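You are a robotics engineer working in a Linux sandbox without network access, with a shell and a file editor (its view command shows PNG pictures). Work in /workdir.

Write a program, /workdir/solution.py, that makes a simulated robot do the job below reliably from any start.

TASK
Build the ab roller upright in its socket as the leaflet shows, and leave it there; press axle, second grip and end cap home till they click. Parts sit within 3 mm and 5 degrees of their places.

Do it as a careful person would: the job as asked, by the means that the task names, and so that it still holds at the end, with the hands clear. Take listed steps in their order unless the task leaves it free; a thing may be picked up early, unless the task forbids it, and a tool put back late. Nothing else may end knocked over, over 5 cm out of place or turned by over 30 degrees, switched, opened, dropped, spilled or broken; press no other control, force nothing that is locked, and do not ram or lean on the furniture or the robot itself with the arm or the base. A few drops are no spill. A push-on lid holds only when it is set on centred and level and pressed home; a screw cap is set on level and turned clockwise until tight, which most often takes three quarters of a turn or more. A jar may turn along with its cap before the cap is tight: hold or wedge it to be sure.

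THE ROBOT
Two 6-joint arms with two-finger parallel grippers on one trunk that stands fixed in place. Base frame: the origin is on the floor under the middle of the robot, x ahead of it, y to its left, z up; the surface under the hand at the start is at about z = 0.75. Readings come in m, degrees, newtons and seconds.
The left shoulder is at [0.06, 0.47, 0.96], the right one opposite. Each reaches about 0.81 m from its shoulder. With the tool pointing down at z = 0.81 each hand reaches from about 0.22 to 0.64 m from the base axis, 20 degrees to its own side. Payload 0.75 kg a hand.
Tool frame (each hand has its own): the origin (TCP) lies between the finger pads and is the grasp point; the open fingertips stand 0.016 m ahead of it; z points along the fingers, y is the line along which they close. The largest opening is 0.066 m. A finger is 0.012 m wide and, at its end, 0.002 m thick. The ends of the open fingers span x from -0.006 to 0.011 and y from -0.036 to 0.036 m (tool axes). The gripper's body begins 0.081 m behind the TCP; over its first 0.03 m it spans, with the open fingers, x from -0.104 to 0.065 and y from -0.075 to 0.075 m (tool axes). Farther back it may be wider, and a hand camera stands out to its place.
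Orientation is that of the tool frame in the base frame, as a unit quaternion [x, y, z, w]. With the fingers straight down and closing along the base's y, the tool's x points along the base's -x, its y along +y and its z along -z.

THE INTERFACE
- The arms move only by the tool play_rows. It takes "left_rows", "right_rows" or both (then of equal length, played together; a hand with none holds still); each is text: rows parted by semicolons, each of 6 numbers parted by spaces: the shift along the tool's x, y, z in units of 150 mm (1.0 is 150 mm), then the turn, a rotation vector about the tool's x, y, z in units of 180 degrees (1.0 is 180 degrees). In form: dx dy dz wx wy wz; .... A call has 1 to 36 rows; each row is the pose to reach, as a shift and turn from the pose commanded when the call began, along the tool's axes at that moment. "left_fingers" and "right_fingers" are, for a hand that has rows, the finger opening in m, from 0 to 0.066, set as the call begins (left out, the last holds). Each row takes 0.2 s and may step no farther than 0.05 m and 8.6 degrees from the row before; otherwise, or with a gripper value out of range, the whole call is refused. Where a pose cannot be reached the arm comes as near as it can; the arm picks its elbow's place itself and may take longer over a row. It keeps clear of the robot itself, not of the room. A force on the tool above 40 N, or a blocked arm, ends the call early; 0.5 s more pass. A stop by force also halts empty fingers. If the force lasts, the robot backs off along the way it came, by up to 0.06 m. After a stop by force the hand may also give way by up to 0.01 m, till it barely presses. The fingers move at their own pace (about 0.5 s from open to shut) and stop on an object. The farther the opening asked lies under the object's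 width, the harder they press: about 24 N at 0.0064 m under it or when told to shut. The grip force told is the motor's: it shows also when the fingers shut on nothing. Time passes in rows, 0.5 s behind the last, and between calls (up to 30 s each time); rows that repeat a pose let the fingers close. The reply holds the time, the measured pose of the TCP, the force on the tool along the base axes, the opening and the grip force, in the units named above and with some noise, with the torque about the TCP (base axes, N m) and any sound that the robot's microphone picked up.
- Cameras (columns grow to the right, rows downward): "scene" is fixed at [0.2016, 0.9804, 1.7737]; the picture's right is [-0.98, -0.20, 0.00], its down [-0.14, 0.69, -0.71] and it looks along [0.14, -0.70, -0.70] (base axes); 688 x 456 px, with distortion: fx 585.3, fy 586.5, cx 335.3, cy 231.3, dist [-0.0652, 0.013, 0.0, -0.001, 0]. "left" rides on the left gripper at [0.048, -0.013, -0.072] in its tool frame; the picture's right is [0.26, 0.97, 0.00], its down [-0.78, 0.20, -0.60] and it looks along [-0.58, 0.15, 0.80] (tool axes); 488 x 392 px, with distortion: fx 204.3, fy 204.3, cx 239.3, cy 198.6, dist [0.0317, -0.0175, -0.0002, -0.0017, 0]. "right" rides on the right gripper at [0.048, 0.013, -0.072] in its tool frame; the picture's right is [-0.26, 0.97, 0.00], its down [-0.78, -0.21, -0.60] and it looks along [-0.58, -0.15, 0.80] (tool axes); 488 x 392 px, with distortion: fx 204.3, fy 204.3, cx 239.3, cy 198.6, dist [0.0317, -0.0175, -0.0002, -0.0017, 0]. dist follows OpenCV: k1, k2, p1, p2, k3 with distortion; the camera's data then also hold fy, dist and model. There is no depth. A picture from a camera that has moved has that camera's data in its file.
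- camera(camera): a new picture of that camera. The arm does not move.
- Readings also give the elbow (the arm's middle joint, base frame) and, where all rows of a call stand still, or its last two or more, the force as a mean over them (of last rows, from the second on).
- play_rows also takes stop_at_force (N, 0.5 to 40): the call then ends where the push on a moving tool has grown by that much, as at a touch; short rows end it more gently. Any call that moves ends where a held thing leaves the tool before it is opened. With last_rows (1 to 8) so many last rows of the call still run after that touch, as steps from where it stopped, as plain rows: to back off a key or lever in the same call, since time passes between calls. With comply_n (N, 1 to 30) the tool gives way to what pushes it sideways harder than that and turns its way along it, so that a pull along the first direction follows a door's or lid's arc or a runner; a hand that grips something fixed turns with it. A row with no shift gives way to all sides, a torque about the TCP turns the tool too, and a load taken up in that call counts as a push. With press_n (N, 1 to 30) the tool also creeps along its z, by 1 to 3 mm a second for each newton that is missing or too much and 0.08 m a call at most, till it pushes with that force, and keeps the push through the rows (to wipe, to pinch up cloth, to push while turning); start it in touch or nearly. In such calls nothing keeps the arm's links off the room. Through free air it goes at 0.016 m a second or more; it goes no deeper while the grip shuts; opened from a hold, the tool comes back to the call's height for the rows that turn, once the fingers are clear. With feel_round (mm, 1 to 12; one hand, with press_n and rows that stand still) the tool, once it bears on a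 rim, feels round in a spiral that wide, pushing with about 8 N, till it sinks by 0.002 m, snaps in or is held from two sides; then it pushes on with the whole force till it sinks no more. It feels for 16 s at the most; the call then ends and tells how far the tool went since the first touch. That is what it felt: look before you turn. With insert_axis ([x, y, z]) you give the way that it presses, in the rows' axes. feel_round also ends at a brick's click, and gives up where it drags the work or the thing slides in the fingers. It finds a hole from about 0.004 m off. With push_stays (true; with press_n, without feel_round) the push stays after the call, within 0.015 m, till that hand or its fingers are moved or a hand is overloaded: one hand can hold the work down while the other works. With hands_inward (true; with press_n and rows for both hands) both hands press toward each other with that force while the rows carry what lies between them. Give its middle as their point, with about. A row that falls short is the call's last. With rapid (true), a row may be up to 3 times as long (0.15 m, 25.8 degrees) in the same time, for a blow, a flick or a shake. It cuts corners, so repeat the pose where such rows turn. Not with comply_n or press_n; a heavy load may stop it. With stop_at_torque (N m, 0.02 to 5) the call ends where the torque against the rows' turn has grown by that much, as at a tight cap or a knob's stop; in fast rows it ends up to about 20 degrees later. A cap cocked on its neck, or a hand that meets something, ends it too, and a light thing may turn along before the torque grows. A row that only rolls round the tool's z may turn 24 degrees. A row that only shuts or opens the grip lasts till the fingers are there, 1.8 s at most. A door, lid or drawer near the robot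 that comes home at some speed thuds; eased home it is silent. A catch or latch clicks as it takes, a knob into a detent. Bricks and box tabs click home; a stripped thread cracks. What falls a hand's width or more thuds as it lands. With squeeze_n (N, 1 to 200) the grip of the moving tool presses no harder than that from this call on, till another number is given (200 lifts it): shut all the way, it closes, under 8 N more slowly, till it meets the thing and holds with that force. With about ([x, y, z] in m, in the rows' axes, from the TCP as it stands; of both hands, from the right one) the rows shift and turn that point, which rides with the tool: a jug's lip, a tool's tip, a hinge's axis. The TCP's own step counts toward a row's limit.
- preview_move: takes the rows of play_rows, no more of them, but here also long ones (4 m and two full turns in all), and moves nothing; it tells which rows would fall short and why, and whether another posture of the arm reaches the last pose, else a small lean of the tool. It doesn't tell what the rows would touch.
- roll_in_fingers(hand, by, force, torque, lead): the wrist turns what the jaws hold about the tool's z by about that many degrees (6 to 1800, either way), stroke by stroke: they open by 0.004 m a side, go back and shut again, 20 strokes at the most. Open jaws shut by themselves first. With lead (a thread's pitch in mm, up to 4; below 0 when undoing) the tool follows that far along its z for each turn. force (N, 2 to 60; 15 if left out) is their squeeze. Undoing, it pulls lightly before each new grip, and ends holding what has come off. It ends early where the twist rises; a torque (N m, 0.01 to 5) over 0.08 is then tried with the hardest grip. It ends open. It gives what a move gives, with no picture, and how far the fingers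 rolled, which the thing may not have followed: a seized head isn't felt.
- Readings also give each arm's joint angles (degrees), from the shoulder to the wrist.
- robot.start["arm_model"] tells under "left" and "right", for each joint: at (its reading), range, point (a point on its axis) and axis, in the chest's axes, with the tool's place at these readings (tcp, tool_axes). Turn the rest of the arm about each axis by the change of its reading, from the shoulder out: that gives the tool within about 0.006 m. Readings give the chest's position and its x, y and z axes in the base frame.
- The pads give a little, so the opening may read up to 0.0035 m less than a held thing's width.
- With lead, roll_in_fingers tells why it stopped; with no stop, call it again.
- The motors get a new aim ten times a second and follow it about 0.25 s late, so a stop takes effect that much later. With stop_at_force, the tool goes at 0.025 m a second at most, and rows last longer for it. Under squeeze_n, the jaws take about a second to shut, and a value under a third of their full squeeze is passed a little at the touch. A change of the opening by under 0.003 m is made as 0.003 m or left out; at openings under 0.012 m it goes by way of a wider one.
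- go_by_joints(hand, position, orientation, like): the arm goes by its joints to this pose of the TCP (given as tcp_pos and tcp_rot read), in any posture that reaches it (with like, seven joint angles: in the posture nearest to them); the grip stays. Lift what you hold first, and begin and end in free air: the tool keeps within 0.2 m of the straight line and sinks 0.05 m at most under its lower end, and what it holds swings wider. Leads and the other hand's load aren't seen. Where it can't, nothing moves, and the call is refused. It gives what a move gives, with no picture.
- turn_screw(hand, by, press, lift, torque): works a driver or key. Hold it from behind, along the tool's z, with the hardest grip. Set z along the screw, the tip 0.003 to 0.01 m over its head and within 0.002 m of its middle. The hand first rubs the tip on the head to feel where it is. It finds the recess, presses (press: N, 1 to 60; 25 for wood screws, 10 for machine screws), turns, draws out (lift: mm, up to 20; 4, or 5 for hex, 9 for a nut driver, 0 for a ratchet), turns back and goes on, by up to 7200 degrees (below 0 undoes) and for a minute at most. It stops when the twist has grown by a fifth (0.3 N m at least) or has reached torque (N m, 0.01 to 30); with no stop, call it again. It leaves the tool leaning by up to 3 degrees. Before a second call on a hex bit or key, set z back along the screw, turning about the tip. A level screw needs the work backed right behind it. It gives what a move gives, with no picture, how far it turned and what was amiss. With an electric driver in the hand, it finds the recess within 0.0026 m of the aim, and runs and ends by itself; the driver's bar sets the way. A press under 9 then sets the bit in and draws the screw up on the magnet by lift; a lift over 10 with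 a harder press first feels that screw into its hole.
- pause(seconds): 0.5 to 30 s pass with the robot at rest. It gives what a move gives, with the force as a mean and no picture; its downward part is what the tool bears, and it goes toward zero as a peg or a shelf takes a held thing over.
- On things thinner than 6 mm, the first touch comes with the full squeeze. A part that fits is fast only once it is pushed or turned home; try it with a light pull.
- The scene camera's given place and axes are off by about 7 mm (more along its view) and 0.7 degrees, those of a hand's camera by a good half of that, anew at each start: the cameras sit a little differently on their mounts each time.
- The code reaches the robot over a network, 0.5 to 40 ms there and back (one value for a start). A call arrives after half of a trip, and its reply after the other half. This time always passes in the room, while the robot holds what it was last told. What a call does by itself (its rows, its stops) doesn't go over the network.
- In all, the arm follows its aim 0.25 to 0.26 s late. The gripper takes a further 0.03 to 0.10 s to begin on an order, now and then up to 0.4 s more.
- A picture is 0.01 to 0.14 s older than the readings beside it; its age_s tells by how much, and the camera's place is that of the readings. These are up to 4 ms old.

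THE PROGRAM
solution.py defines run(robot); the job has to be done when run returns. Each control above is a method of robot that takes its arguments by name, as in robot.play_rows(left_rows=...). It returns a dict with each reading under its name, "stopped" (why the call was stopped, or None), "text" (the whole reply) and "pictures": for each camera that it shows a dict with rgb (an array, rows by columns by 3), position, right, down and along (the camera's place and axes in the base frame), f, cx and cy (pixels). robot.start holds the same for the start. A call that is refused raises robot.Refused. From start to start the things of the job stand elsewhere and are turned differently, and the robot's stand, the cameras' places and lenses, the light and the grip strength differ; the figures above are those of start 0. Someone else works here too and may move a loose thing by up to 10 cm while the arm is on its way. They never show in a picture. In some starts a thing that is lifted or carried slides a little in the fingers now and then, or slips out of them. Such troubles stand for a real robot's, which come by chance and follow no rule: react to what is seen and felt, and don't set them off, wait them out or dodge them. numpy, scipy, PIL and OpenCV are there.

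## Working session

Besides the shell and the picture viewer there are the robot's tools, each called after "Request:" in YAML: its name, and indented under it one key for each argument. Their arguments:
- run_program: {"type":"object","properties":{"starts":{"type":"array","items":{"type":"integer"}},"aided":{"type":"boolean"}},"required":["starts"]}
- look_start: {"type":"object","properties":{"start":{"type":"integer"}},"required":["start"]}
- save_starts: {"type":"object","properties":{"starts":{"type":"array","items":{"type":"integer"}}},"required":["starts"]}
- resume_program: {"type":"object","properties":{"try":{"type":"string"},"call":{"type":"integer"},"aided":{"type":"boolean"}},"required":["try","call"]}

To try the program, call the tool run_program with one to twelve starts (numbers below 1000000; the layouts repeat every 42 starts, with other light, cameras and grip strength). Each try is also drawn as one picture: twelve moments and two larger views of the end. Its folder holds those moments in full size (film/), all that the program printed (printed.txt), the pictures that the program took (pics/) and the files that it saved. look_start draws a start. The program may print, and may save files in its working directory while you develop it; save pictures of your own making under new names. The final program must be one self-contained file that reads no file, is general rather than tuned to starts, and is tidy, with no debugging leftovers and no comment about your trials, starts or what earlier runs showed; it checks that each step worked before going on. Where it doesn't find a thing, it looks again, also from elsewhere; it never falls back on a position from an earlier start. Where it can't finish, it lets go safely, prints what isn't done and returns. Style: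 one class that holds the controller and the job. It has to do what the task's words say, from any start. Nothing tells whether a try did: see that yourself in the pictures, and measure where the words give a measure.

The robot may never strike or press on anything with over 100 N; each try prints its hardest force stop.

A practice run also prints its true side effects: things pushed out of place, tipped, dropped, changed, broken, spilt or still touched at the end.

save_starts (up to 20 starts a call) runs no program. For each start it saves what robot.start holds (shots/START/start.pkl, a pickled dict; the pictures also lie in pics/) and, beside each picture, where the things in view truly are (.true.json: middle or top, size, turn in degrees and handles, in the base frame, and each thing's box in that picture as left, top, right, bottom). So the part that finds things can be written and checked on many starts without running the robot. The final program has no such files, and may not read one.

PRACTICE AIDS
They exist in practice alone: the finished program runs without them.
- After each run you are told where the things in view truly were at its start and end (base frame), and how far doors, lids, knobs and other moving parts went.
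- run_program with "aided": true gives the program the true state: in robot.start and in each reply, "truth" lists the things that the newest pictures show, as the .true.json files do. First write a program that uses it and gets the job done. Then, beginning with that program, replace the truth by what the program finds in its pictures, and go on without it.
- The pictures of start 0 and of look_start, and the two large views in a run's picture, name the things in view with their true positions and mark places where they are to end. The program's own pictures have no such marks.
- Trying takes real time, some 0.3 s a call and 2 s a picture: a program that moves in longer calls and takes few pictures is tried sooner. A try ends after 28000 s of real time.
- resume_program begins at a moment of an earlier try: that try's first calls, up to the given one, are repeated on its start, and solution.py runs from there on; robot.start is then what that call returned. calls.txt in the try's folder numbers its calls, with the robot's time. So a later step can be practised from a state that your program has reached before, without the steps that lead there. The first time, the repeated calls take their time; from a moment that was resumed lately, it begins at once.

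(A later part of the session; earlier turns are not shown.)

```bash
cd /workdir && cat src/c_motion.py src/d_look.py
```

```text
class Builder:
    """Drives both arms and builds the roller."""

    def __init__(self, robot):
        self.robot = robot
        self.random = np.random.default_rng(0)
        self.arms = [Record(name=name, side=side, shoulder=SHOULDER * [1, side, 1], moved=np.zeros(12),
                            camera_offset=np.zeros(3), load=None, grasp=None)
                     for name, side in SIDES.items()]
        self.parts = []
        self.boxes = [PLATFORM]
        self.socket = self.stack = self.board = None
        self.steps = list(STEPS)
        self.threaded = None  # the part that is on the stack but not yet known to be home
        self.surveyed = self.in_doubt = self.clicked = False
        self.read(robot.start)
        for arm in self.arms:
            arm.stated_mount = np.linalg.inv(forward(arm, arm.q)) @ camera_pose(robot.start["pictures"][arm.name])

    # ------------------------------------------------------------ moving

    def other(self, arm):
        return self.arms[arm is self.arms[0]]

    def read(self, reply):
        self.clicked |= any(sound in reply["text"].partition("heard:")[2] for sound in ("snap", "click"))
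        for arm in self.arms:
            q = np.delete(reply[f"{arm.name}_joint angles"], 2) * joint_signs(arm) * DEG
            miss = reply[f"{arm.name}_tcp_pos"] - forward(arm, q)[:3, 3]
            arm.q = q + np.linalg.pinv(jacobian(arm, q)[:3]) @ miss
            arm.opening = reply[f"{arm.name}_opening"]
            arm.force = np.array(reply.get(f"{arm.name}_mean force", reply[f"{arm.name}_ft_force"]))
            if arm.load:
                arm.load.pose = tool_pose(arm) @ arm.grasp

    def anchor(self, arm):
        """Command the pose the arm is in, so that later rows start from a known one."""
        arm.command = arm.q + sag_and_play(arm, arm.q)[0]
        pose = forward(arm, arm.command)
        self.read(self.robot.go_by_joints(
            hand=arm.name, position=pose[:3, 3].tolist(), orientation=Rotation.from_matrix(pose[:3, :3]).as_quat().tolist(),
            like=np.insert(arm.command * joint_signs(arm) / DEG, 2, 0).tolist()))

    def play(self, arm, commands, opening=None):
        """Send joint commands as rows."""
        commands = np.vstack([spaced(arm, a, b, 0.045) for a, b in zip([arm.command, *commands], commands)])
        for first in range(0, len(commands), 36):
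            batch = commands[first:first + 36]
            moves = np.linalg.inv(forward(arm, arm.command)) @ forward(arm, batch)
            rows = np.c_[moves[:, :3, 3] / 0.15, Rotation.from_matrix(moves[:, :3, :3]).as_rotvec() / np.pi]
            order = {f"{arm.name}_rows": "; ".join(" ".join(f"{value:.7f}" for value in row) for row in rows)}
            if opening is not None:
                order[f"{arm.name}_fingers"] = opening
            reply = self.robot.play_rows(**order)
            arm.command = batch[-1]
            self.read(reply)
            if reply["stopped"] or "out of reach" in reply["text"]:
                self.anchor(arm)
                raise RuntimeError(f"the {arm.name} arm stopped short: {reply['stopped'] or 'out of reach'}")
            for holder in self.arms:
                if holder.load and not has_hold(holder, holder.load):
                    raise RuntimeError(f"the {holder.load.kind} has left the fingers")

    def set_fingers(self, arm, opening):
        self.play(arm, [arm.command] * 4, opening)

    def follow(self, arm, path):
        """Move through true joint angles. The command leads each joint by its sag and its friction."""
        commands = []
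        path = np.array(path) - joint_offsets(arm)
        for before, q in zip([arm.q, *path], path):
            sag, play = sag_and_play(arm, q)
            commands.append(q + sag + play * np.tanh((q - before) / (0.1 * DEG)))
        self.play(arm, commands + commands[-1:])

    def settle(self, arm, pose, tolerance=MM, rounds=8):
        """Correct the pose of the tool, or of what it holds, until the readings agree with it."""
        tip = arm.grasp if arm.load else np.eye(4)
        for _ in range(rounds):
            if pose_gap(tool_pose(arm) @ tip, pose @ tip) < tolerance:
                break
            miss = inverse(arm, pose) - joints(arm)
            sag, play = sag_and_play(arm, arm.q)
            slack = np.maximum(0, 0.8 * play - np.sign(miss) * (arm.command - arm.q - sag))
            self.play(arm, [arm.command + 0.8 * miss + slack * np.clip(miss / (0.3 * DEG), -1, 1)] * 2)

    def slide(self, arm, pose, stride=0.012):
        """Move the tool along a straight line."""
        path = inverse(arm, line(tool_pose(arm), pose, stride))
        if not within_limits(path, 6 * DEG).all() or np.abs(np.diff([joints(arm), *path], axis=0)).max() > 1:
            raise RuntimeError(f"the {arm.name} arm cannot move straight on")
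        self.follow(arm, path)

    def inset(self, points):
        """How far inside the board's edge points lie, seen from above."""
        return -outside(np.abs(local(self.board, points) - BOARD_MIDDLE)[..., :2] - BOARD_HALF[:2])

    def clearance(self, arm, postures, opening=None, obstacles=None):
        """The room around the arm in each posture: as it is, or empty with a given opening among given parts."""
        centres, radii = arm_balls(arm, postures, arm.opening if opening is None else opening)
        fingertips = np.flatnonzero((radii < 0.01) & (obstacles is not None))
        if obstacles is None:
            obstacles = without(self.parts, arm.load)
            if arm.load:
                inner, radius = part_balls(arm.load)
                centres = np.concatenate([centres, apply(forward(arm, np.atleast_2d(postures)) @ arm.grasp, inner)], 1)
                radii = np.r_[radii, np.full(len(inner), radius)]
        floor = centres[..., 2] - TABLE_Z
        if self.board is not None:
            floor = np.minimum(floor, box_distance((self.board @ shift(BOARD_MIDDLE), BOARD_HALF), centres))
        floor[:, fingertips] = 0.011 + 4 * floor[:, fingertips]  # when grasping they have to come close to it
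        other = self.other(arm)
        (spots,), sizes = arm_balls(other, joints(other), other.opening)
        spots, sizes = spots[sizes > 0.01], sizes[sizes > 0.01]
        gaps = [floor, (cdist(centres.reshape(-1, 3), spots) - sizes - 0.025).min(1).reshape(floor.shape)]
        gaps += [np.where(radii < BONE, part_distance(Record(pose=shift(arm.shoulder), drums=STAND), centres), np.inf)]
        gaps += [box_distance(box, centres) for box in self.boxes] + [part_distance(part, centres) for part in obstacles]
        return (np.min(gaps, 0) - radii).min(1)

    def route(self, arm, goal):
        """Postures that lead to the goal with room to spare."""
        start = joints(arm)
        ends = np.array([start, goal])
        room = self.clearance(arm, ends)

        def is_free(a, b):
            path = spaced(arm, a, b, 0.012)
            away = np.abs(path[:, None] - ends).max(-1)
            needed = np.minimum((room - 0.004 + 0.04 * away).min(1), 0.03)
            return (self.clearance(arm, path) > needed).all()

        def extend(ways, via):
            """Lead one of the known ways on to a posture, if that can be done."""
            for way in ways[:1] + sorted(ways[1:], key=lambda way: effort(way[-1] - via))[:3]:
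                if is_free(way[-1], via):
                    ways.append(way + [via])
                    return True
            return False

        if is_free(start, goal):
            return [goal]
        outward, homeward = [[start]], [[goal]]
        for spread in np.linspace(0.2, 1, 9):
            blend = self.random.uniform(-0.4, 1.4, (200, 1)).clip(0, 1)
            vias = np.clip(start + blend * (goal - start) + self.random.normal(0, spread, (200, 6)), JOINT_LOW, JOINT_HIGH)
            vias = vias[self.clearance(arm, vias) > 0.04]
            if arm.load:  # it stays over the table, in case it slips
                vias = vias[self.inset(forward(arm, vias)[:, :3, 3]) > 0.06 - 0.12 * spread]
            for via in vias[np.argsort(effort(vias - start) + effort(vias - goal))][:40]:
                if extend(outward, via) & extend(homeward, via):
                    return outward[-1][1:] + homeward[-1][-2::-1]
        self.note("noway", arm, room, start / DEG, goal / DEG, forward(arm, ends)[:, :3, 3])
        raise RuntimeError(f"the {arm.name} arm has no free way")

    def travel(self, arm, goal):
        """Move through free air to a posture."""
        for posture in self.route(arm, goal):
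            self.follow(arm, spaced(arm, joints(arm), posture, 0.028, eased=True))

    def park(self, arm):
        position = PARKING * [1, arm.side, 1]
        goal = inverse(arm, shift(position) @ turn(Z, heading(position - arm.shoulder)) @ turn(Y, np.pi))
        if effort(goal - joints(arm)) > 0.1:
            self.travel(arm, goal)

    def park_both(self):
        for arm in self.arms:
            self.park(arm)

    # ------------------------------------------------------------ looking

    def shoot(self, arm):
        picture = self.robot.camera(camera=arm.name)["pictures"][arm.name]
        return new_view(arm, picture, self.other(arm))

    def vantages(self, arm, target, near, far, elevations, count=4000):
        """Postures from which the camera has a clear sight of a point, and its direction of sight."""
        draw = self.random.uniform
        tools = (turn(Z, heading(target - arm.shoulder) + draw(-80, 80, count) * DEG)
                 @ turn(Y, draw(80, 200, count) * DEG) @ turn(Z, draw(-np.pi, np.pi, count)))
        camera = mount(arm)
        sights = tools[:, :3, :3] @ camera[:3, :3] @ unit(Z - 0.3 * Y)
        eyes = target - draw(near, far, (count, 1)) * sights
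        tools[:, :3, 3] = eyes - tools[:, :3, :3] @ camera[:3, 3]
        postures = inverse(arm, tools)
        dip = np.arcsin(-sights[:, 2]) / DEG
        keep = np.flatnonzero(np.isfinite(strain(postures)) & (dip > elevations[0]) & (dip < elevations[1]))
        keep = keep[self.clearance(arm, postures[keep]) > 0.04]
        if not len(keep):
            raise RuntimeError(f"the {arm.name} camera has nowhere to look from")
        return postures[keep], sights[keep]

    def sweep(self):
        """Pictures of the whole board from both hands."""
        views = []
        for arm in self.arms:
            for y in (0.40, 0.23, 0.06):
                position = [0.31, arm.side * y, 1.05] + self.random.uniform(-0.015, 0.015, 3)
                self.travel(arm, inverse(arm, shift(position) @ turn(Y, 184 * DEG)))
                views.append(self.shoot(arm))
            self.park(arm)
        return views

    def find_landmarks(self, views):
        """Find the brightly coloured parts and make the views agree on where they are."""
        sightings = {}
        for view, (kind, count) in product(views, (("wheel", 2), ("spacer", 1), ("cap", 1))):
            for score, xy, _ in candidates([view], kind, count, 0.4):
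                key = kind, kind == "wheel" and xy[1] > 0
                sightings.setdefault(key, []).append(Record(score=score, view=view, spot=np.r_[xy, LOOKS[kind][1]]))
        marks = []
        for (kind, _), seen in sightings.items():
            groups = [[other for other in seen if np.linalg.norm(other.spot - one.spot) < 0.07] for one in seen]
            group = max(groups, key=lambda group: sum(one.score ** 2 for one in group))
            centre = np.mean([one.spot for one in group], 0)
            mark = loosen(new_part(kind, shift([*centre[:2], BOARD_Z])), RESTING)
            mark.pixels = {id(one.view): project(one.view, one.spot) for one in reversed(group)}
            marks.append(mark)

        def match(view, mark, *_):
            count = 2 * (id(view) in mark.pixels)
            point = apply(mark.pose, Z * (LOOKS[mark.kind][1] - BOARD_Z))
            return (np.tile(point, (count, 1)), np.tile(mark.pixels.get(id(view), (0, 0)), (count, 1)),
                    np.eye(2)[:count], np.full(count, 4.0))

        if not marks:
            raise RuntimeError("the parts are not in sight")
        adjust(views, marks, marks, marks + self.arms, (40, 20, 10), match)
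        adjust(views, marks, marks, marks + self.arms, (6, 4, 3))
        return [mark for mark in marks if agreement(views, mark, marks)[0] > CONVINCING]

    def find_furniture(self, views):
        """Find the board, which has the socket in it, and the leaflet that stands behind it."""
        top = shift(BOARD_MIDDLE * [1, 1, 0])
        self.board = best_rectangle(views, shift(self.socket.pose[:3, 3]) @ turn(Z, np.arange(-30, 30, 0.25) * DEG) @ top,
                                    BOARD_HALF) @ np.linalg.inv(top)
        x, angle = lattice(np.arange(0.15, 0.34, 0.004), np.arange(-24, 25) * DEG).T
        feet = self.board @ shift(np.outer(x, X) + Z * (TABLE_Z - BOARD_Z)) @ turn(Z, angle)
        sheet = best_rectangle(views, feet @ turn(Y, -LEAFLET_SLOPE) @ shift(X * LEAFLET_HALF[0]), LEAFLET_HALF)
        sheet = best_rectangle(views, sheet @ shift(np.outer(np.arange(-0.3, 0.3, 0.003), Y)), LEAFLET_HALF)
        self.boxes = [PLATFORM, (sheet @ shift(-Z * LEAFLET_HALF[2]), LEAFLET_HALF)]
        self.boxes += [(self.board @ shift(at), np.array(half)) for at, half in FIXTURES]

    def open_ground(self):
        """The grid cells where a part that is not yet listed could lie."""
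        if self.board is None:
            return True
        cells = np.dstack([GRID, np.full(GRID.shape[:2], BOARD_Z + 0.005)])
        sheet, half = self.boxes[1]
        _, across, depth = np.moveaxis(local(sheet, cells), -1, 0)
        return ((local(self.board, cells)[..., 0] > TABLE_FRONT) & ((depth > half[2]) | (np.abs(across) > half[1]))
                & (np.min([part_distance(part, cells) for part in self.parts], 0) > 0))

    def guesses(self, kind, views):
        """Poses where a part of this kind might roughly lie."""
        model = new_part(kind, np.eye(4))
        lie = turn(Y, np.pi / 2) @ shift(-model.pivot)
        poses = [self.board @ shift(CRADLE) @ turn(Z, way * np.pi / 2) @ lie for way in (1, -1) if kind == "axle"]
        for _, xy, angle in candidates(views, kind, 5, 0.2, self.open_ground()):
            spot = shift([*xy, BOARD_Z if self.board is None or self.inset(np.r_[xy, BOARD_Z]) > 0 else TABLE_Z])
            if kind in LYING:
                poses += [spot @ shift(Z * model.radius) @ turn(Z, angle + way) @ lie for way in (0, np.pi)]
            else:
                poses.append(spot)
        return poses

    def refit(self, part, views, rough=False):
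        """Fit a loose part's pose to the pictures. Returns how well they show it there."""
        axes = part.pose[:3, :3]
        if part.kind == "axle":
            for size in (3, 1) if rough else (1,):
                search(views, part, self.parts, axes, size * np.r_[1.5 * MM, 2 * MM, 4 * MM, DEG, 0, 0],
                       size * np.r_[0.75 * MM, 0.5 * MM, MM, 0.5 * DEG, 1, 1])
        elif rough:
            loosen(part, np.r_[[0.01] * 3, 0.1, 0.1, 0] if part.kind in LYING else RESTING + [0, 0, MM, 0.01, 0.01, 0], axes)
            adjust(views, [part], self.parts, [part], (10, 7, 5, 3))
        loosen(part, np.r_[[MM] * 3, 0.3 * DEG, 0.3 * DEG, 0], part.pose[:3, :3])
        adjust(views, [part], self.parts, [part], (3, 2, 2))
        if part.kind == "wheel":
            part.pose = part.pose @ turn(Z, spoke_angle(views, part.pose))
        return agreement(views, part, self.parts)[0]

    def find(self, kind, views):
        """The likeliest part of a kind that is not yet on the list, or None."""
        best, best_score = None, CONVINCING
        for pose in self.guesses(kind, views):
            part = new_part(kind, pose)
            score = self.refit(part, views, rough=True)
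            self.note("guess", part, score)
            if score > best_score and all(part_distance(other, middle(part)) > 0.003 for other in self.parts):
                best, best_score = part, score
        return best

    def calibration_views(self, arm):
        """Pictures of the parts from postures as unlike each other as can be."""
        views = []
        wheels = [part for part in self.parts if part.kind == "wheel"]
        wheel = max(wheels or self.parts, key=lambda part: arm.side * middle(part)[1])
        for k in range(10):
            target = middle(wheel if k < 2 else self.socket)
            postures, _ = self.vantages(arm, target, 0.15, 0.27, (35, 90))
            known = np.array([view.q for view in views] + [arm.q])
            novelty = effort(postures[:, None] - known).min(1) - 0.3 * effort(postures - arm.q)
            self.travel(arm, postures[np.argmax(novelty - 0.15 * strain(postures))])
            views.append(self.shoot(arm))
        self.park(arm)
        return views

    def calibrate(self, views, reaches):
        marks = [loosen(part, RESTING) for part in self.parts if part is not self.stack and lies_flat(part)]
        for mark in marks:
            mark.pose = shift([*middle(mark)[:2], BOARD_Z])
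        adjust(views, marks, self.parts, marks + self.arms + views, reaches)
        for view in views:
            view.mask = open_mask(view)

    def survey(self):
        """Find the board and all parts, and calibrate the arms on them."""
        self.park_both()
        views = self.sweep()
        for arm in self.arms:
            own = [view for view in views if view.arm is arm]
            arm.moved = np.zeros(12)
            arm.camera_offset = camera_offset(own[0], np.max([view.maps[..., NOTHING] for view in own], 0))
            for view in own:
                situate(view)
                view.mask = open_mask(view)
            arm.lens, arm.window = own[0].lens, own[0].mask
        self.parts, self.board = self.find_landmarks(views), None
        stand = self.find("filled socket", views)
        if not stand:
            raise RuntimeError("the socket is not in sight")
        self.socket = new_part("socket", shift([*stand.pose[:2, 3], BOARD_Z]))
        self.stack = stack_before(0, self.socket.pose)
        self.parts += [self.socket, self.stack]
        self.find_furniture(views)
        for _ in range(2):
            self.parts += filter(None, [self.find("guard", views)])
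        close = [view for arm in self.arms for view in self.calibration_views(arm)]
        self.calibrate(views + close, (12, 8, 5, 3))
        self.stack.pose = self.socket.pose
        self.calibrate(views + close, (2, 2))
        if min(agreement(close, self.socket, self.parts)[0], self.refit(self.stack, close)) < 0.6:
            raise RuntimeError("the pictures do not agree on the socket")
        self.find_furniture(views + close)
        self.take_stock(views + close[::2])
        self.surveyed, self.in_doubt = True, False

    def take_stock(self, views):
        """List anew the parts that are still to be fitted."""
        self.parts = list(filter(None, [self.socket, self.stack, self.threaded]))
        for view in views:
            hide_part(view, self.stack)
        kinds = [kind for kind, _ in self.steps[bool(self.threaded):]]
        for kind in sorted(kinds, key=["wheel", "spacer", "cap", "guard", "grip", "axle"].index):
            self.parts += filter(None, [self.find(kind, views)])
        self.note("survey", views)

    def look_around(self):
        """Look over the table again from new places, and take stock."""
        views = []
        self.park_both()
        for arm in self.arms:
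            for x, y in ((0.05, 0.38), (0, 0.2), (0.15, 0.08), (-0.1, 0.06)):
                target = apply(self.board, np.array([x, arm.side * y, 0]) + self.random.normal(0, 0.02, 3) * [1, 1, 0])
                postures, sights = self.vantages(arm, target, 0.2, 0.34, (35, 90))
                rays = target - sights[:, None] * np.linspace(0.05, 0.3, 8)[:, None]
                hidden = ramp(part_distance(self.stack, rays).min(1), 0.06, 0)
                self.travel(arm, postures[np.argmin(strain(postures) + effort(postures - arm.q) + 3 * hidden + 3 * sights[:, 2])])
                views.append(self.shoot(arm))
            self.park(arm)
        self.take_stock(views)
        kind, seat = self.steps[0]
        if self.threaded or len(self.loose(kind)) < [name for name, _ in self.steps].count(kind):
            for arm in self.arms:
                self.watch(arm, self.stack.length, seat, joints(self.other(arm))[None])
            part = self.threaded or new_part(kind, self.stack.pose)
            self.parts = without(self.parts, part)
            self.threaded = None if self.seat_gap(part, seat) is None else part
            self.parts += filter(None, [self.threaded])
        self.in_doubt = False

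    def note(self, *_):
        pass
```

```bash
cd /workdir && cat src/e_job.py src/f_run.py
```

```text
    # ------------------------------------------------------------ planning

    def rate(self, arm, tools, opening, obstacles):
        """The cost of each of several ways, given as tool poses (ways, stations); infinite where it can't be taken."""
        postures = inverse(arm, tools)
        cost = strain(postures).max(1) + 0.5 * np.abs(np.diff(postures, axis=1)).sum(1).max(-1) ** 2
        cost[cost > 7] = np.inf
        good = np.flatnonzero(np.isfinite(cost))
        if len(good):
            room = self.clearance(arm, postures[good].reshape(-1, 6), opening, obstacles).reshape(len(good), -1).min(1)
            cost[good] += np.where(room > 0.002, 4 * ramp(room, 0.016, 0) ** 2, np.inf)
        return cost

    def pick_pose(self, arm, part, hold, obstacles):
        """The best tool pose for taking a part with a given hold, and its cost."""
        angles = np.arange(45, 360, 90) * DEG if part.kind == "wheel" else np.arange(0, 360, 10) * DEG
        if part.kind in LYING:
            angles = heading(-part.pose[2, :3]) + np.arange(-45, 46, 3) * DEG
        tools = part.pose @ turn(Z, angles) @ hold
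        cost = self.rate(arm, from_overhead(tools), gape(part), obstacles) + 6 * tools[:, 2, 1] ** 2
        return tools[cost.argmin()], cost.min()

    def place_angle(self, arm, hold, opening, high, low, obstacles):
        """The best turn about the stack for lowering a hold from one height to another, and its cost."""
        angles = np.arange(0, 360, 6) * DEG
        tools = self.stack.pose @ turn(Z, angles)[:, None] @ shift(np.outer(np.linspace(high, low, 4), Z)) @ hold
        tools = np.concatenate([tools, tools[:, -1:] @ shift(-Z * RETREAT)], 1)
        cost = self.rate(arm, tools, opening, obstacles)
        return angles[cost.argmin()], cost.min()

    def fitting_angle(self, arm, part, hold, seat):
        """The same for fitting a part. Only the long parts have to be held all the way down."""
        stack = stack_before(seat, self.stack.pose)
        obstacles = without(self.parts, part) + [stack] if part.kind in LYING else []
        return self.place_angle(arm, hold, gape(part), stack.length + HEADROOM, seat, obstacles)

    def fitting_holds(self, part, seat):
        """The hands and holds with which a part can be fitted, cheapest first: (cost, arm, hold)."""
        ways = [(cost + self.fitting_angle(arm, part, hold, seat)[1], arm, hold)
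                for arm, (hold, cost) in product(self.arms, holds(part.kind))]
        return sorted([way for way in ways if way[0] < np.inf], key=lambda way: way[0])

    def plan(self, part, ways, obstacles):
        """Of the given hands and holds, the best for taking a part from where it lies."""
        best = Record(cost=np.inf)
        for cost, arm, hold in ways:
            if cost < best.cost:
                tool, picking = self.pick_pose(arm, part, hold, obstacles)
                if cost + picking < best.cost:
                    best = Record(cost=cost + picking, arm=arm, tool=tool)
        return best

    def resting_places(self, part, arm, tool, nearest):
        """Free poses, at least so far from the socket, where a hand could lay a part down; cheapest first."""
        spots = apply(self.board, lattice(np.arange(-0.135, 0.11, 0.015), np.arange(-0.36, 0.361, 0.015), [0]))
        inset = self.inset(spots)
        room = np.min([part_distance(other, spots + Z * 0.01) for other in without(self.parts, part)]
                      + [box_distance(box, spots + Z * 0.01) for box in self.boxes], 0) - extent(part)
        away = np.linalg.norm(spots - self.board[:3, 3], axis=1)
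        keep = (inset > min(extent(part) + 0.008, 0.045)) & (room > 0.012) & (away > nearest)
        angles = np.arange(0, 360, 20) * DEG
        poses = (shift(spots[keep])[:, None] @ turn(Z, angles) @ resting_pose(part, tool)).reshape(-1, 4, 4)
        cost = np.repeat((2 * ramp(room, 0.06, 0.012) + 10 * np.abs(away - 0.19) + ramp(inset, 0.07, 0.02))[keep], len(angles))
        drawn = self.random.permutation(len(poses))[:1200]
        poses, cost = poses[drawn], cost[drawn]
        cost += self.rate(arm, from_overhead(poses @ np.linalg.inv(part.pose) @ tool), gape(part), without(self.parts, part))
        return [(cost[k], poses[k]) for k in np.argsort(cost) if cost[k] < np.inf]

    def detour(self, part, ways, obstacles, direct):
        """A way to move a part to where it is easier to take than the direct cost says, or None."""
        best, least = None, np.inf
        for arm in self.arms:
            plan = self.plan(part, [(cost, arm, hold) for hold, cost in holds(part.kind)], without(self.parts, part))
            places = self.resting_places(part, arm, plan.tool, 0.1) if plan.cost < np.inf else []
            for cost, pose in places[:20] + places[20:220:5]:
                if plan.cost + cost + 2 * ways[0][0] + 2 > least:
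                    break
                onward = self.plan(new_part(part.kind, pose), ways, obstacles).cost
                if onward < direct - 2 and plan.cost + cost + 2 * onward < least:
                    best, least = Record(**vars(plan), goal=pose, onward=onward), plan.cost + cost + 2 * onward
        self.note("detour", part, direct, least, best and (best.arm.name, round(best.cost, 1), round(best.onward, 1), local(self.board, best.goal[:3, 3])))
        return best

    # ------------------------------------------------------------ handling

    def pick(self, part, plan):
        """Take a part and lift it."""
        arm, hold = plan.arm, np.linalg.inv(part.pose) @ plan.tool
        self.note("pick", part, arm, plan.cost, np.arccos(-hold[2, 2]) / DEG, inverse(arm, plan.tool) / DEG)
        self.travel(arm, inverse(arm, shift(Z * HOVER) @ plan.tool))
        for height in (HOVER, HOVER / 2):
            self.slide(arm, shift(Z * height) @ part.pose @ hold)
            view = self.shoot(arm)
            score = self.refit(part, [view], rough=height == HOVER and part.kind != "axle")
            self.note("show", [view], [part])
            self.note("hover", part, score, (plan.tool, part.pose @ hold))
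            if score < CONVINCING or pose_gap(part.pose @ hold, plan.tool) > 0.012:
                raise RuntimeError(f"the {part.kind} is not where it was")
        self.set_fingers(arm, gape(part))
        self.slide(arm, shift(Z * 0.002) @ part.pose @ hold, 0.005)
        self.settle(arm, part.pose @ hold, 1.3 * MM)
        self.set_fingers(arm, 0)
        self.note("shut", arm.opening, (part.pose @ hold, tool_pose(arm)))
        if not has_hold(arm, part):
            raise RuntimeError(f"the fingers missed the {part.kind}")
        arm.load, arm.grasp = part, np.linalg.inv(hold)
        self.slide(arm, shift(Z * HOVER) @ part.pose @ hold)

    def let_go(self, arm, away):
        """Open the fingers and draw them back to a pose."""
        part, arm.load = arm.load, None
        self.set_fingers(arm, gape(part))
        self.slide(arm, away, 0.008)
        self.set_fingers(arm, WIDE_OPEN)

    def lay_down(self, arm, pose):
        tool = pose @ np.linalg.inv(arm.grasp)
        self.travel(arm, inverse(arm, shift(Z * HOVER) @ tool))
        self.slide(arm, shift(Z * 0.002) @ tool, 0.006)
        self.settle(arm, tool, 2 * MM, 2)
        self.let_go(arm, shift(Z * HOVER) @ tool)

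    def watch(self, arm, high, low, postures):
        """Bring a hand to where it sees a stretch of the stack from the side, clear of the other arm's postures."""
        other = self.other(arm)
        target = apply(self.stack.pose, Z * (0.7 * high + 0.3 * low))
        options, sights = self.vantages(arm, target, 0.15, 0.33, (0, 40), 12000)
        cameras = forward(arm, options) @ mount(arm)
        eyes = cameras[:, :3, 3]
        sight = apply(self.stack.pose, lattice([-0.02, 0.02], [-0.02, 0.02], np.linspace(low - 0.06, high + 0.04, 8)))
        shown = sample(arm.window, pixel(arm.lens, apply(np.linalg.inv(cameras), sight))).mean(1)
        cost = (0.5 * strain(options) + 0.1 * effort(options - arm.q) + 12 * np.linalg.norm(eyes - target, axis=1)
                - 2 * np.abs(sights @ forward(other, postures[0])[:3, 1]) + 2 * np.abs(sights[:, 2] + 0.35) - 3 * shown)
        centres, radii = arm_balls(other, postures, WIDE_OPEN)
        centres, radii = centres.reshape(-1, 3), np.tile(radii, len(postures))
        for k in np.argsort(cost):
            (own,), sizes = arm_balls(arm, options[k], WIDE_OPEN)
            if (cdist(own, centres) - radii - sizes[:, None]).min() > 0.04:
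                self.note("watch", sights[k], np.linalg.norm(eyes[k] - target), float(shown[k]), float(sights[k] @ forward(other, postures[0])[:3, 1]))
                return self.travel(arm, options[k])
        raise RuntimeError("there is no place to watch from")

    def pictures(self):
        """A picture from each hand, each free to shift a little in a fit."""
        return [loosen(self.shoot(arm), 4 * VIEW_DOUBT) for arm in self.arms]

    def measure(self, arm):
        """Find the held part in the fingers, and return the stack's pose as this arm reckons it."""
        part, stack, views, tool = arm.load, self.stack, self.pictures(), tool_pose(arm)
        own = views[arm is self.arms[1]]
        reckoned = own.pose
        adjust(views, [stack, self.socket], self.parts, [loosen(stack, LEANING)] + views, (8, 5))
        expected = own.pose @ np.linalg.inv(reckoned) @ part.pose
        steps = np.repeat([MM, MM / extent(part)], 3)
        for spans, scale in ((steps * [4, 1, 4, 0, 4, 0], 1), (np.r_[0.012, 0, 0.012, 0, 20 * DEG, 0], 2)):
            part.pose, part.carrier = expected, own
            search(views, part, self.parts, tool[:3, :3], spans, scale * steps)
            loosen(part, np.r_[3 * MM, 0.7 * MM, 3 * MM, 1.5 * DEG, 5 * DEG, 1.5 * DEG], tool[:3, :3])
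            adjust(views, [part, stack, self.socket], self.parts, [part, stack] + views, (5, 3, 2, 2))
            score, part.carrier = agreement(views, part, self.parts)[0], None
            if score > 0.6:
                break
        correction = reckoned @ np.linalg.inv(own.pose)
        self.note("show", views, [part, stack])
        self.note("measure", (stack.pose, part.pose), "slid", (arm.grasp, np.linalg.inv(tool) @ correction @ part.pose), stack.pose[:2, 2] / DEG, np.array([agreement([v], p, self.parts)[0] for p in (part, stack) for v in (own, *without(views, own))]), scale)
        if min(score, agreement(views, stack, self.parts)[0]) < 0.4:
            raise RuntimeError(f"the {part.kind} cannot be made out over the stack")
        arm.grasp = np.linalg.inv(tool) @ correction @ part.pose
        part.pose = tool @ arm.grasp
        return correction @ stack.pose

    def press(self, arm, pose, axis, most=36):
        """Push down the stack's axis toward a tool pose, ever harder, until it clicks or the fingers slide."""
        trim = np.zeros(6)
        for force in range(3, most + 1, 3):
            height = axis @ (tool_pose(arm) - pose)[:3, 3]
            goal = inverse(arm, shift(axis * height) @ pose)
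            if self.clicked or height < -0.005 or pose_gap(tool_pose(arm), forward(arm, goal)) > 0.007:
                break
            sag, play = sag_and_play(arm, goal)
            speeds = jacobian(arm, goal)
            trim += 0.5 * (goal - joints(arm))
            push = speeds[:3].T @ (-force * axis) / JOINT_STIFFNESS
            self.play(arm, [goal - joint_offsets(arm) + sag + push + trim] * 3)
            self.note("press", force, (pose, tool_pose(arm)), arm.force, self.clicked)
        self.play(arm, np.linspace(arm.command, arm.q + sag_and_play(arm, arm.q)[0], 5)[1:])

    def thread(self, arm, seat):
        """Line the held part up over the stack, lower it to its seat and let go."""
        part, top, base = arm.load, self.stack.length, self.stack.pose
        angle, cost = self.fitting_angle(arm, part, np.linalg.inv(arm.grasp), seat)
        if cost == np.inf:
            raise RuntimeError(f"the {part.kind} sits badly in the fingers")

        def at(height):
            return base @ shift(np.multiply.outer(height, Z)) @ turn(Z, angle) @ np.linalg.inv(arm.grasp)

        self.travel(arm, inverse(arm, at(top + HEADROOM)))
        self.note("over", cost, arm.q / DEG)
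        self.watch(self.other(arm), top, seat, inverse(arm, at(np.linspace(top + HEADROOM, seat, 4))))
        base = self.measure(arm)
        for _ in range(4):
            self.slide(arm, at(top + 0.008), 0.005)
            before, base = at(top), self.measure(arm)
            if pose_gap(before, at(top)) < 1.5 * MM:
                break
        self.settle(arm, at(top + 0.003))
        self.slide(arm, at(top - 0.008), 0.003)
        self.settle(arm, at(top - 0.008), 2.5 * MM, 2)
        grasp = arm.grasp
        offset = local(self.measure(arm), part.pose[:3, 3])
        arm.grasp = grasp
        if offset[2] > top - 0.0035 or np.hypot(*offset[:2]) > 0.003:
            raise RuntimeError(f"the {part.kind} did not go on")
        self.threaded = part
        heights = np.arange(seat, top, 0.002)
        room = self.clearance(arm, inverse(arm, at(heights)), gape(part), [self.stack])
        lowest = max([seat + 0.002, *(heights[room < 0.001] + 0.002)])
        for height in np.linspace(top - 0.008, lowest, int((top - lowest) / 0.04) + 2)[1:]:
            self.slide(arm, at(height), 0.005)
            self.settle(arm, at(height), 2 * MM, 2)
            self.note("lower", height, (at(height), tool_pose(arm)), arm.force)
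        if part.kind in PRESSED:
            self.press(arm, at(seat), base[:3, 2])
        self.let_go(arm, tool_pose(arm) @ shift(-Z * RETREAT))

    def seat_gap(self, part, seat):
        """How far above its seat a part sits on the stack, or None if it is not there."""
        views, stack = self.pictures(), self.stack
        part.pose = stack.pose @ shift(Z * seat)
        adjust(views, [stack, self.socket], self.parts, [loosen(stack, LEANING)] + views, (6, 4, 2))
        for height in np.arange(seat, stack.length + 0.01, 0.03):
            part.pose = stack.pose @ shift(Z * height)
            search(views, part, self.parts, stack.pose[:3, :3], np.r_[0, 0, 0.02, 0, 0, 0], np.full(6, 0.5 * MM))
            score = self.refit(part, views)
            self.note("show", views, [part, stack])
            self.note("seated", (stack.pose @ shift(Z * seat), part.pose), score, stack.pose[:2, 2] / DEG)
            if score > CONVINCING - 0.15 * self.clicked:
                return local(stack.pose, part.pose[:3, 3])[2] - seat
        return None

    def push_home(self, part, seat):
        """Press on a part's top with the flat of the closed fingers, or on a ring's with a fingertip each side of the axle."""
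        tilt, spot, opening, force = ((FLAT_TILT, FINGER_FLAT, 0, 36) if part.kind in PRESSED
                                      else (45 * DEG, FINGER_EDGE[1], 0.023, 9))
        hold = shift(Z * part.length) @ turn(Y, np.pi - tilt) @ shift(-spot)
        height = local(self.stack.pose, part.pose[:3, 3])[2]
        self.park_both()
        (angle, cost), arm = min(((self.place_angle(arm, hold, opening, height + HEADROOM, seat, []), arm)
                                  for arm in self.arms), key=lambda option: option[0][1])
        if cost == np.inf:
            raise RuntimeError(f"the top of the {part.kind} is out of reach")
        above, touching, home = (self.stack.pose @ shift(Z * h) @ turn(Z, angle) @ hold
                                 for h in (height + HEADROOM, height + 0.003, seat))
        self.note("push", arm, cost, inverse(arm, home) / DEG)
        self.set_fingers(arm, opening)
        self.travel(arm, inverse(arm, above @ shift(-Z * RETREAT)))
        self.slide(arm, above, 0.008)
        self.watch(self.other(arm), seat + part.length, seat, inverse(arm, np.array([above, home])))
        self.slide(arm, touching, 0.005)
        self.settle(arm, touching)
        self.note("show", self.pictures(), [part, self.stack])
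        self.press(arm, home, self.stack.pose[:3, 2], force)
        self.slide(arm, shift(Z * 0.012) @ touching, 0.005)
        self.slide(arm, tool_pose(arm) @ shift(-Z * RETREAT))
        self.set_fingers(arm, WIDE_OPEN)

    # ------------------------------------------------------------ the job

    def loose(self, kind):
        """The listed parts of a kind, nearest to the socket first."""
        return sorted([part for part in self.parts if part.kind == kind],
                      key=lambda part: part_distance(self.socket, middle(part)))

    def prepare(self, part, seat):
        """A plan for taking a part when its turn has come. Returns None after moving it to a better place."""
        ways = self.fitting_holds(part, seat)
        if not ways:
            raise RuntimeError("the socket is out of reach")
        obstacles = without(self.parts, part) + [stack_before(seat, self.stack.pose)]
        plan = self.plan(part, ways, obstacles)
        detour = plan.cost > ways[0][0] + 5 and self.detour(part, ways, obstacles, plan.cost)
        if detour:
            self.pick(part, detour)
            self.lay_down(detour.arm, detour.goal)
            return None
        if plan.cost == np.inf:
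            raise RuntimeError(f"the {part.kind} cannot be got at")
        return plan

    def fetch(self, kind, seat):
        """Put the next part on the stack. Before the first wheel, move what would be hard to get at under it."""
        self.park_both()
        for name, height in self.steps[::-1] if self.steps[0] == FIRST_WHEEL else self.steps[:1]:
            if not self.loose(name):
                raise RuntimeError(f"the {name} is not in sight")
            plan = self.prepare(self.loose(name)[0], height)
            if plan is None:
                return
        self.pick(self.loose(kind)[0], plan)
        self.thread(plan.arm, seat)

    def finish(self, part, seat):
        """See that the part on the stack is home, and push it there if it is not."""
        for pushes in range(3):
            if pushes:
                self.push_home(part, seat)
            gap = self.seat_gap(part, seat)
            if gap is None:
                raise RuntimeError(f"the {part.kind} is not on the stack")
            if self.clicked if part.kind in PRESSED else gap < 0.0025:
                add_to(self.stack, *self.steps.pop(0))
                self.parts, self.threaded, self.clicked = without(self.parts, part), None, False
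                self.in_doubt = self.steps[:1] == [FIRST_WHEEL]
                return
        raise RuntimeError(f"the {part.kind} is not home")

    def withdraw(self, arm):
        """Draw a hand back from whatever it was at. It keeps only a part that it holds well and that is not on the stack."""
        if arm.load is self.threaded or arm.load and not has_hold(arm, arm.load):
            arm.load = None
        if not arm.load and arm.opening < 0.06:
            self.set_fingers(arm, min(WIDE_OPEN, max(0.03, arm.opening + 0.012)))
        tool = tool_pose(arm)
        if tool[2, 3] < BOARD_Z + HOVER:
            self.slide(arm, shift(Z * (BOARD_Z + HOVER + 0.02 - tool[2, 3])) @ tool, 0.008)
        elif self.stack and np.hypot(*local(self.stack.pose, tool[:3, 3])[:2]) < 0.03:
            self.slide(arm, shift(Z * 0.02) @ tool if arm.load else tool @ shift(-Z * RETREAT), 0.005)
        if not arm.load:
            self.set_fingers(arm, WIDE_OPEN)

    def clear_hands(self):
        """After a mishap, lay down what is still held and get both hands out of the way."""
        for arm in sorted(self.arms, key=lambda arm: not arm.load):
            self.withdraw(arm)
        for arm in sorted(self.arms, key=lambda arm: bool(arm.load)):
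            if arm.load:
                places = self.resting_places(arm.load, arm, tool_pose(arm), 0.1)
                if not places:
                    raise RuntimeError(f"there is no place to lay the {arm.load.kind} down")
                self.lay_down(arm, places[0][1])
            self.park(arm)
            self.anchor(arm)

    def advance(self):
        """Do the next thing that the job needs."""
        kind, seat = self.steps[0]
        if not self.surveyed:
            self.survey()
        elif self.in_doubt:
            self.look_around()
        elif self.threaded:
            self.finish(self.threaded, seat)
        else:
            self.fetch(kind, seat)

    def attempt(self, action):
        """Whether an action went without a mishap."""
        try:
            action()
        except (RuntimeError, self.robot.Refused) as mishap:
            print(f"Mishap: {mishap}.")
            self.note("trouble", mishap)
            return False
        return True

    def build(self):
        for arm in self.arms:
            self.anchor(arm)
        mishaps = 0
        for _ in range(MOST_ACTIONS):
            if self.steps and mishaps < MOST_MISHAPS and not self.attempt(self.advance):
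                mishaps, self.in_doubt = mishaps + 1, True
                if not any(self.attempt(self.clear_hands) for _ in range(4)):
                    break
        self.attempt(self.park_both)
        if self.steps:
            print("Not done. Still to be fitted:", ", ".join(kind for kind, _ in self.steps))
        elif self.stack.pose[2, 2] < np.cos(3 * DEG):
            print("Not done. The roller is built, but leans in its socket.")
        else:
            print("The roller is built and stands in its socket.")


def run(robot):
    Builder(robot).build()
```

```bash
cd /workdir && cat dev.py t2.py t4.py; cat st.py; cat vw.py; cat sm.py; cat ed.py; ls runs | tail -30
```

```text
# ======== dev hooks
import pickle, time, traceback
cv2.setNumThreads(1)
np.set_printoptions(precision=2, suppress=True, linewidth=200)
class Logged:
    def __init__(s, r):
        s.r = r; s.start = r.start; s.Refused = r.Refused; s.log = [('start', {}, s.slim(r.start), None)]; s.b = None
    def slim(s, rep):
        rep = dict(rep); rep['pictures'] = {k: {a: b for a, b in p.items() if a != 'rgb'} for k, p in (rep.get('pictures') or {}).items()}
        return rep
    def __getattr__(s, name):
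        def f(**kw):
            if len(s.log) > 3000: raise SystemError('too many calls')
            try: rep = getattr(s.r, name)(**kw)
            except s.r.Refused as e:
                s.log.append((name, kw, {'refused': str(e)}, None)); print('REFUSED', name, e); raise
            s.log.append((name, kw, s.slim(rep), None))
            return rep
        return f
LIMIT = 1200
def run(robot):
    import sys, os, threading, faulthandler
    r = Logged(robot); keep = sys.stdout; sys.stdout = open('dev.txt', 'w', buffering=1)
    def bark():
        print('WATCHDOG'); faulthandler.dump_traceback(sys.stdout); pickle.dump(list(r.log), open('log.pkl', 'wb')); os._exit(3)
    dog = threading.Timer(LIMIT, bark); dog.daemon = True; dog.start(); t0 = time.time()
    try: dev_main(r)
    except Exception: print(traceback.format_exc())
    finally:
        dog.cancel(); import resource; print('real %.0f cpu %.0f mem %d' % (time.time() - t0, time.process_time(), resource.getrusage(0).ru_maxrss // 1024))
        pickle.dump(r.log, open('log.pkl', 'wb')); sys.stdout.close(); sys.stdout = keep

def overlay(view, parts, scene, crop=None, scale=1.0):
    im = (np.clip(view.image * (0.6 + 0.4 * view.mask[..., None]), 0, 1) ** 0.7 * 255).astype(np.uint8)[..., ::-1].copy()
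    im = cv2.resize(im, None, fx=scale, fy=scale, interpolation=cv2.INTER_CUBIC)
    for p in parts:
        pts, n, m = outline(view, p, scene)
        at = project(view, pts); c = contrast(view, at, n, m)
        for (x, y), k in zip((at + .5) * scale - .5, c):
            if 0 <= x < im.shape[1] - 1 and 0 <= y < im.shape[0] - 1: im[int(round(y)), int(round(x))] = (0, 255, 0) if k > .5 else (255, 0, 255)
    return im
def sheet(ims, name, cols=3):
    H = max(i.shape[0] for i in ims); W = max(i.shape[1] for i in ims)
    o = np.zeros(((len(ims) + cols - 1) // cols * H, min(cols, len(ims)) * W, 3), np.uint8)
    for k, i in enumerate(ims): o[k // cols * H:k // cols * H + i.shape[0], k % cols * W:k % cols * W + i.shape[1]] = i
    cv2.imwrite(name, o)
def desc(p): return '%s %s ax %s' % (p.kind, (middle(p) * 1000).round(1), (np.arcsin(np.clip(p.pose[:3, 2], -1, 1)) / DEG).round(1))
def fmt(a):
    if hasattr(a, 'kind'): return desc(a)
    if hasattr(a, 'shoulder'): return a.name
    if isinstance(a, tuple) and len(a) == 2 and np.shape(a[0]) == (4, 4): return str(motion_between(*a) * np.repeat([1000, 57.3], 3))
    if isinstance(a, float): return '%.4g' % a
    return str(a)
class Dev(Builder):
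    out = ''; n = 0; verbose = False
    def note(s, tag, *a):
        if tag == 'survey':
            s.views = a[0]
            for p in s.parts: print(desc(p), '%.2f' % agreement(a[0], p, s.parts)[0], round(heading(p.pose[:3, 0]) / DEG))
            for arm in s.arms: print(arm.name, joint_offsets(arm) / DEG, arm.moved[6:], arm.camera_offset * 1000)
        elif tag == 'guess' and not s.verbose: pass
        elif tag == 'show':
            s.n += 1
            sheet([overlay(v, a[1], s.parts, scale=1.5) for v in a[0]], s.out + 'o%03d.jpg' % s.n, 2); print('  [o%03d]' % s.n, end=' ')
        else: print('#%d' % (len(s.robot.log) - 1), tag, *map(fmt, a))
LIMIT = 2700
def dev_main(r):
    b = r.b = Dev(r)
    b.build()
LIMIT = 2700
class D4(Dev):
    def press(s, arm, pose, axis, most=36):
        Dev.press(s, arm, pose, axis, 3 if arm.load else most)
def dev_main(r):
    b = r.b = D4(r)
    b.build()
"""python st.py runs... : re-run survey and every take_stock offline, compare with truth"""
from vw import *
import re,time
for path in sys.argv[1:]:
    try: R=Run(path)
    except (RuntimeError,End) as e: print(path,'SURVEY',e); continue
    b=R.b; print(path,'offset',R.offset*1000,'sock %.2f'%agreement(b.views,b.socket,b.parts)[0])
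    # groups of 8 pictures taken 4 left + 4 right with open hands
    names=''.join(R.L[i][1]['camera'][0] for i in R.shots); groups=[(R.end,b.views)]
    for m in re.finditer('llllrrrr',names[26:]):
        k=26+m.start(); groups.append((R.shots[k+7],R.shots[k]))
    for end,views in groups:
        if not isinstance(views,list): views=R.views(views,end)
        T={k:sum((R.true(k,i) for i in R.shots if end-22<=i<=end),[]) for k in HOLDS}
        done=max([0]+[n+1 for n,(k,h) in enumerate(STEPS) for t in T[k] if np.linalg.norm(middle(t)-apply(b.socket.pose,Z*(h+t.length/2)))<.008])
        if done==8: continue
        R.step(done); t0=time.time(); b.take_stock(views); out=[]
        for p in b.parts[2:]:
            t=min(T[p.kind],key=lambda t:np.linalg.norm(middle(t)-middle(p)),default=p)
            out.append('%s%.0f%s/%.2f'%(p.kind[:2],np.linalg.norm(middle(t)-middle(p))*1000,'' if p.pose[:3,2]@t.pose[:3,2]>.99 else 'TURNED',agreement(views,p,b.parts)[0]))
        print('  ',end,'missing',8-done-len(out),*out,'%.0fs'%(time.time()-t0))
"""offline views of a run: R=Run(path); R.views(a,b) -> views for calls a..b using the calibration after the survey"""
import sys,os,pickle,glob
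from replay import *
g=load(); globals().update({k:v for k,v in g.items() if not k.startswith('__')})
from tr import truth
KIND={'hand guard':'guard','roller wheel':'wheel','wheel spacer':'spacer','roller axle':'axle','bare roller grip':'grip','grip end cap':'cap'}
class Quiet(Dev):
    def note(s,tag,*a):
        if tag=='survey': s.views=a[0]
        if s.verbose and tag in s.verbose: Dev.note(s,tag,*a)
    def travel(s,*a): pass
    def park(s,*a): pass
    def vantages(s,arm,*a): return arm.q[None],Z[None]
class Run:
    def __init__(s,path,stock=False):
        s.r=r=Replay(os.path.abspath(path)); s.b=r.b=b=Quiet(r); s.L=r.L; s.path=path
        s.shots=[i for i,e in enumerate(r.L) if e[0]=='camera']; s.file=dict(zip(s.shots,r.files))
        keep=b.take_stock
        if not stock: b.take_stock=lambda v: setattr(b,'views',v)
        b.survey(); b.take_stock=keep; s.end=r.i
        s.offset=np.r_[(b.stack.pose[:3,3]-[t for t in r.start['truth'] if t['name']=='capped roller grip'][0]['centre'])[:2],0] if any(t['name']=='capped roller grip' for t in r.start.get('truth',[])) else np.zeros(3)
    def goto(s,i): s.b.read(next(e[2] for e in s.L[i::-1] if 'left_opening' in e[2]))
    def view(s,i):
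        s.goto(i); n=s.L[i][1]['camera']; arm=s.b.arms[n=='right']
        return new_view(arm,dict(s.L[i][2]['pictures'][n],rgb=cv2.imread(s.file[i])[...,::-1]),s.b.other(arm))
    def views(s,a,b): return [s.view(i) for i in s.shots if a<=i<=b]
    def step(s,k):
        b=s.b; b.steps=list(STEPS[k:]); st=stack_before(STEPS[k][1],b.stack.pose); b.parts=[b.socket,st]; b.stack=st
    def true(s,kind,i):
        for e in s.L[i::-1]:
            T=[t for t in e[2].get('truth',[]) if KIND.get(t['name'])==kind]
            if T: break
        out=[]
        for t in T:
            p=new_part(kind,np.eye(4)); R=Rotation.from_euler('ZX',[t['yaw'],t['tilt']],degrees=True).as_matrix()
            p.pose=pose_of(t['centre']+s.offset,R)@turn(X,np.pi*(kind=='axle'))@shift(-Z*p.length/2); out.append(p)
        return out
def crop(view,parts,scene,centre,half=70,scale=2.5):
    im=overlay(view,parts,scene,scale=scale); x,y=np.clip(project(view,centre),half,np.array(view.image.shape[1::-1])-half)*scale; h=half*scale
    return im[int(y-h):int(y+h),int(x-h):int(x+h)]
"""python sm.py runs/019* : short summary of dev runs, with disturbances seen in the truth"""
import sys,pickle,re,os,numpy as np
for run in sys.argv[1:]:
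    if not os.path.exists(run+'/dev.txt'): print(run,'no dev.txt'); continue
    L=open(run+'/dev.txt').read().split('\n'); out=[]; last=None
    for l in L:
        m=re.search(r'#(\d+) (\w+) (.*)',l)
        if not m:
            if re.match(r'Traceback|\w*Error|WATCH|real|The roller|Not done|REFUSED',l): out.append('|'+l[:150])
            continue
        n,tag,r=m.groups()
        if tag=='pick': w=r.split(']')[2].split(); out.append('#%s %s:%s%s/%.1f'%(n,r[:2],w[0][0].upper(),w[2],float(w[1])))
        if tag=='detour': out.append('>'+r[:2]+('-none' if r.endswith('None') else ''))
        if tag=='trouble': out.append('\n   !!#%s %s\n  '%(n,r[:120]))
        if tag=='push': out.append('PUSH')
        if tag=='press': last='%sN%s'%(r.split()[0],'*' if r.endswith('True') else '')
        if tag=='measure':
            s=np.array(r.split('slid [')[1].split(']')[0].split(),float); ag=np.array(r.split('[')[-1].split(']')[0].split(),float)
            if np.abs(s).max()>3.5: out.append('slid#%s%s'%(n,s.round().astype(int).tolist()))
            if ag[:2].max()<.6 or ag[2:].max()<.55: out.append('low#%s%s'%(n,ag.tolist()))
        if tag=='seated':
            out.append((last+' ' if last else '')+'=%.1f(%.2f)'%(float(r.split('[')[1].split(']')[0].split()[2]),float(r.split(']')[1].split()[0]))); last=None
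    print(run[5:],' '.join(out))
def ed(path, *pairs):
    s = open('/workdir/' + path).read()
    for a, b in zip(pairs[::2], pairs[1::2]):
        if isinstance(a, tuple):
            assert s.count(a[0]) == 1, (path, s.count(a[0]), a[0])
            i = s.index(a[0]); j = s.index(a[1], i) if a[1] else len(s)
            s = s[:i] + b + s[j:]
        else:
            assert s.count(a) == 1, (path, s.count(a), a)
            s = s.replace(a, b)
    open('/workdir/' + path, 'w').write(s)
005_start0
006_start0
006_start4
007_start16
007_start33
007_start8
008_start16
008_start33
008_start8
009_start0
010_start0
011_start0
012_start0
015_start1
015_start2
016_start1
016_start2
017_start3
017_start4
017_start5
017_start6
018_start0
018_start16
018_start8
019_start1
019_start12
019_start21
019_start23
019_start4
019_start8
```

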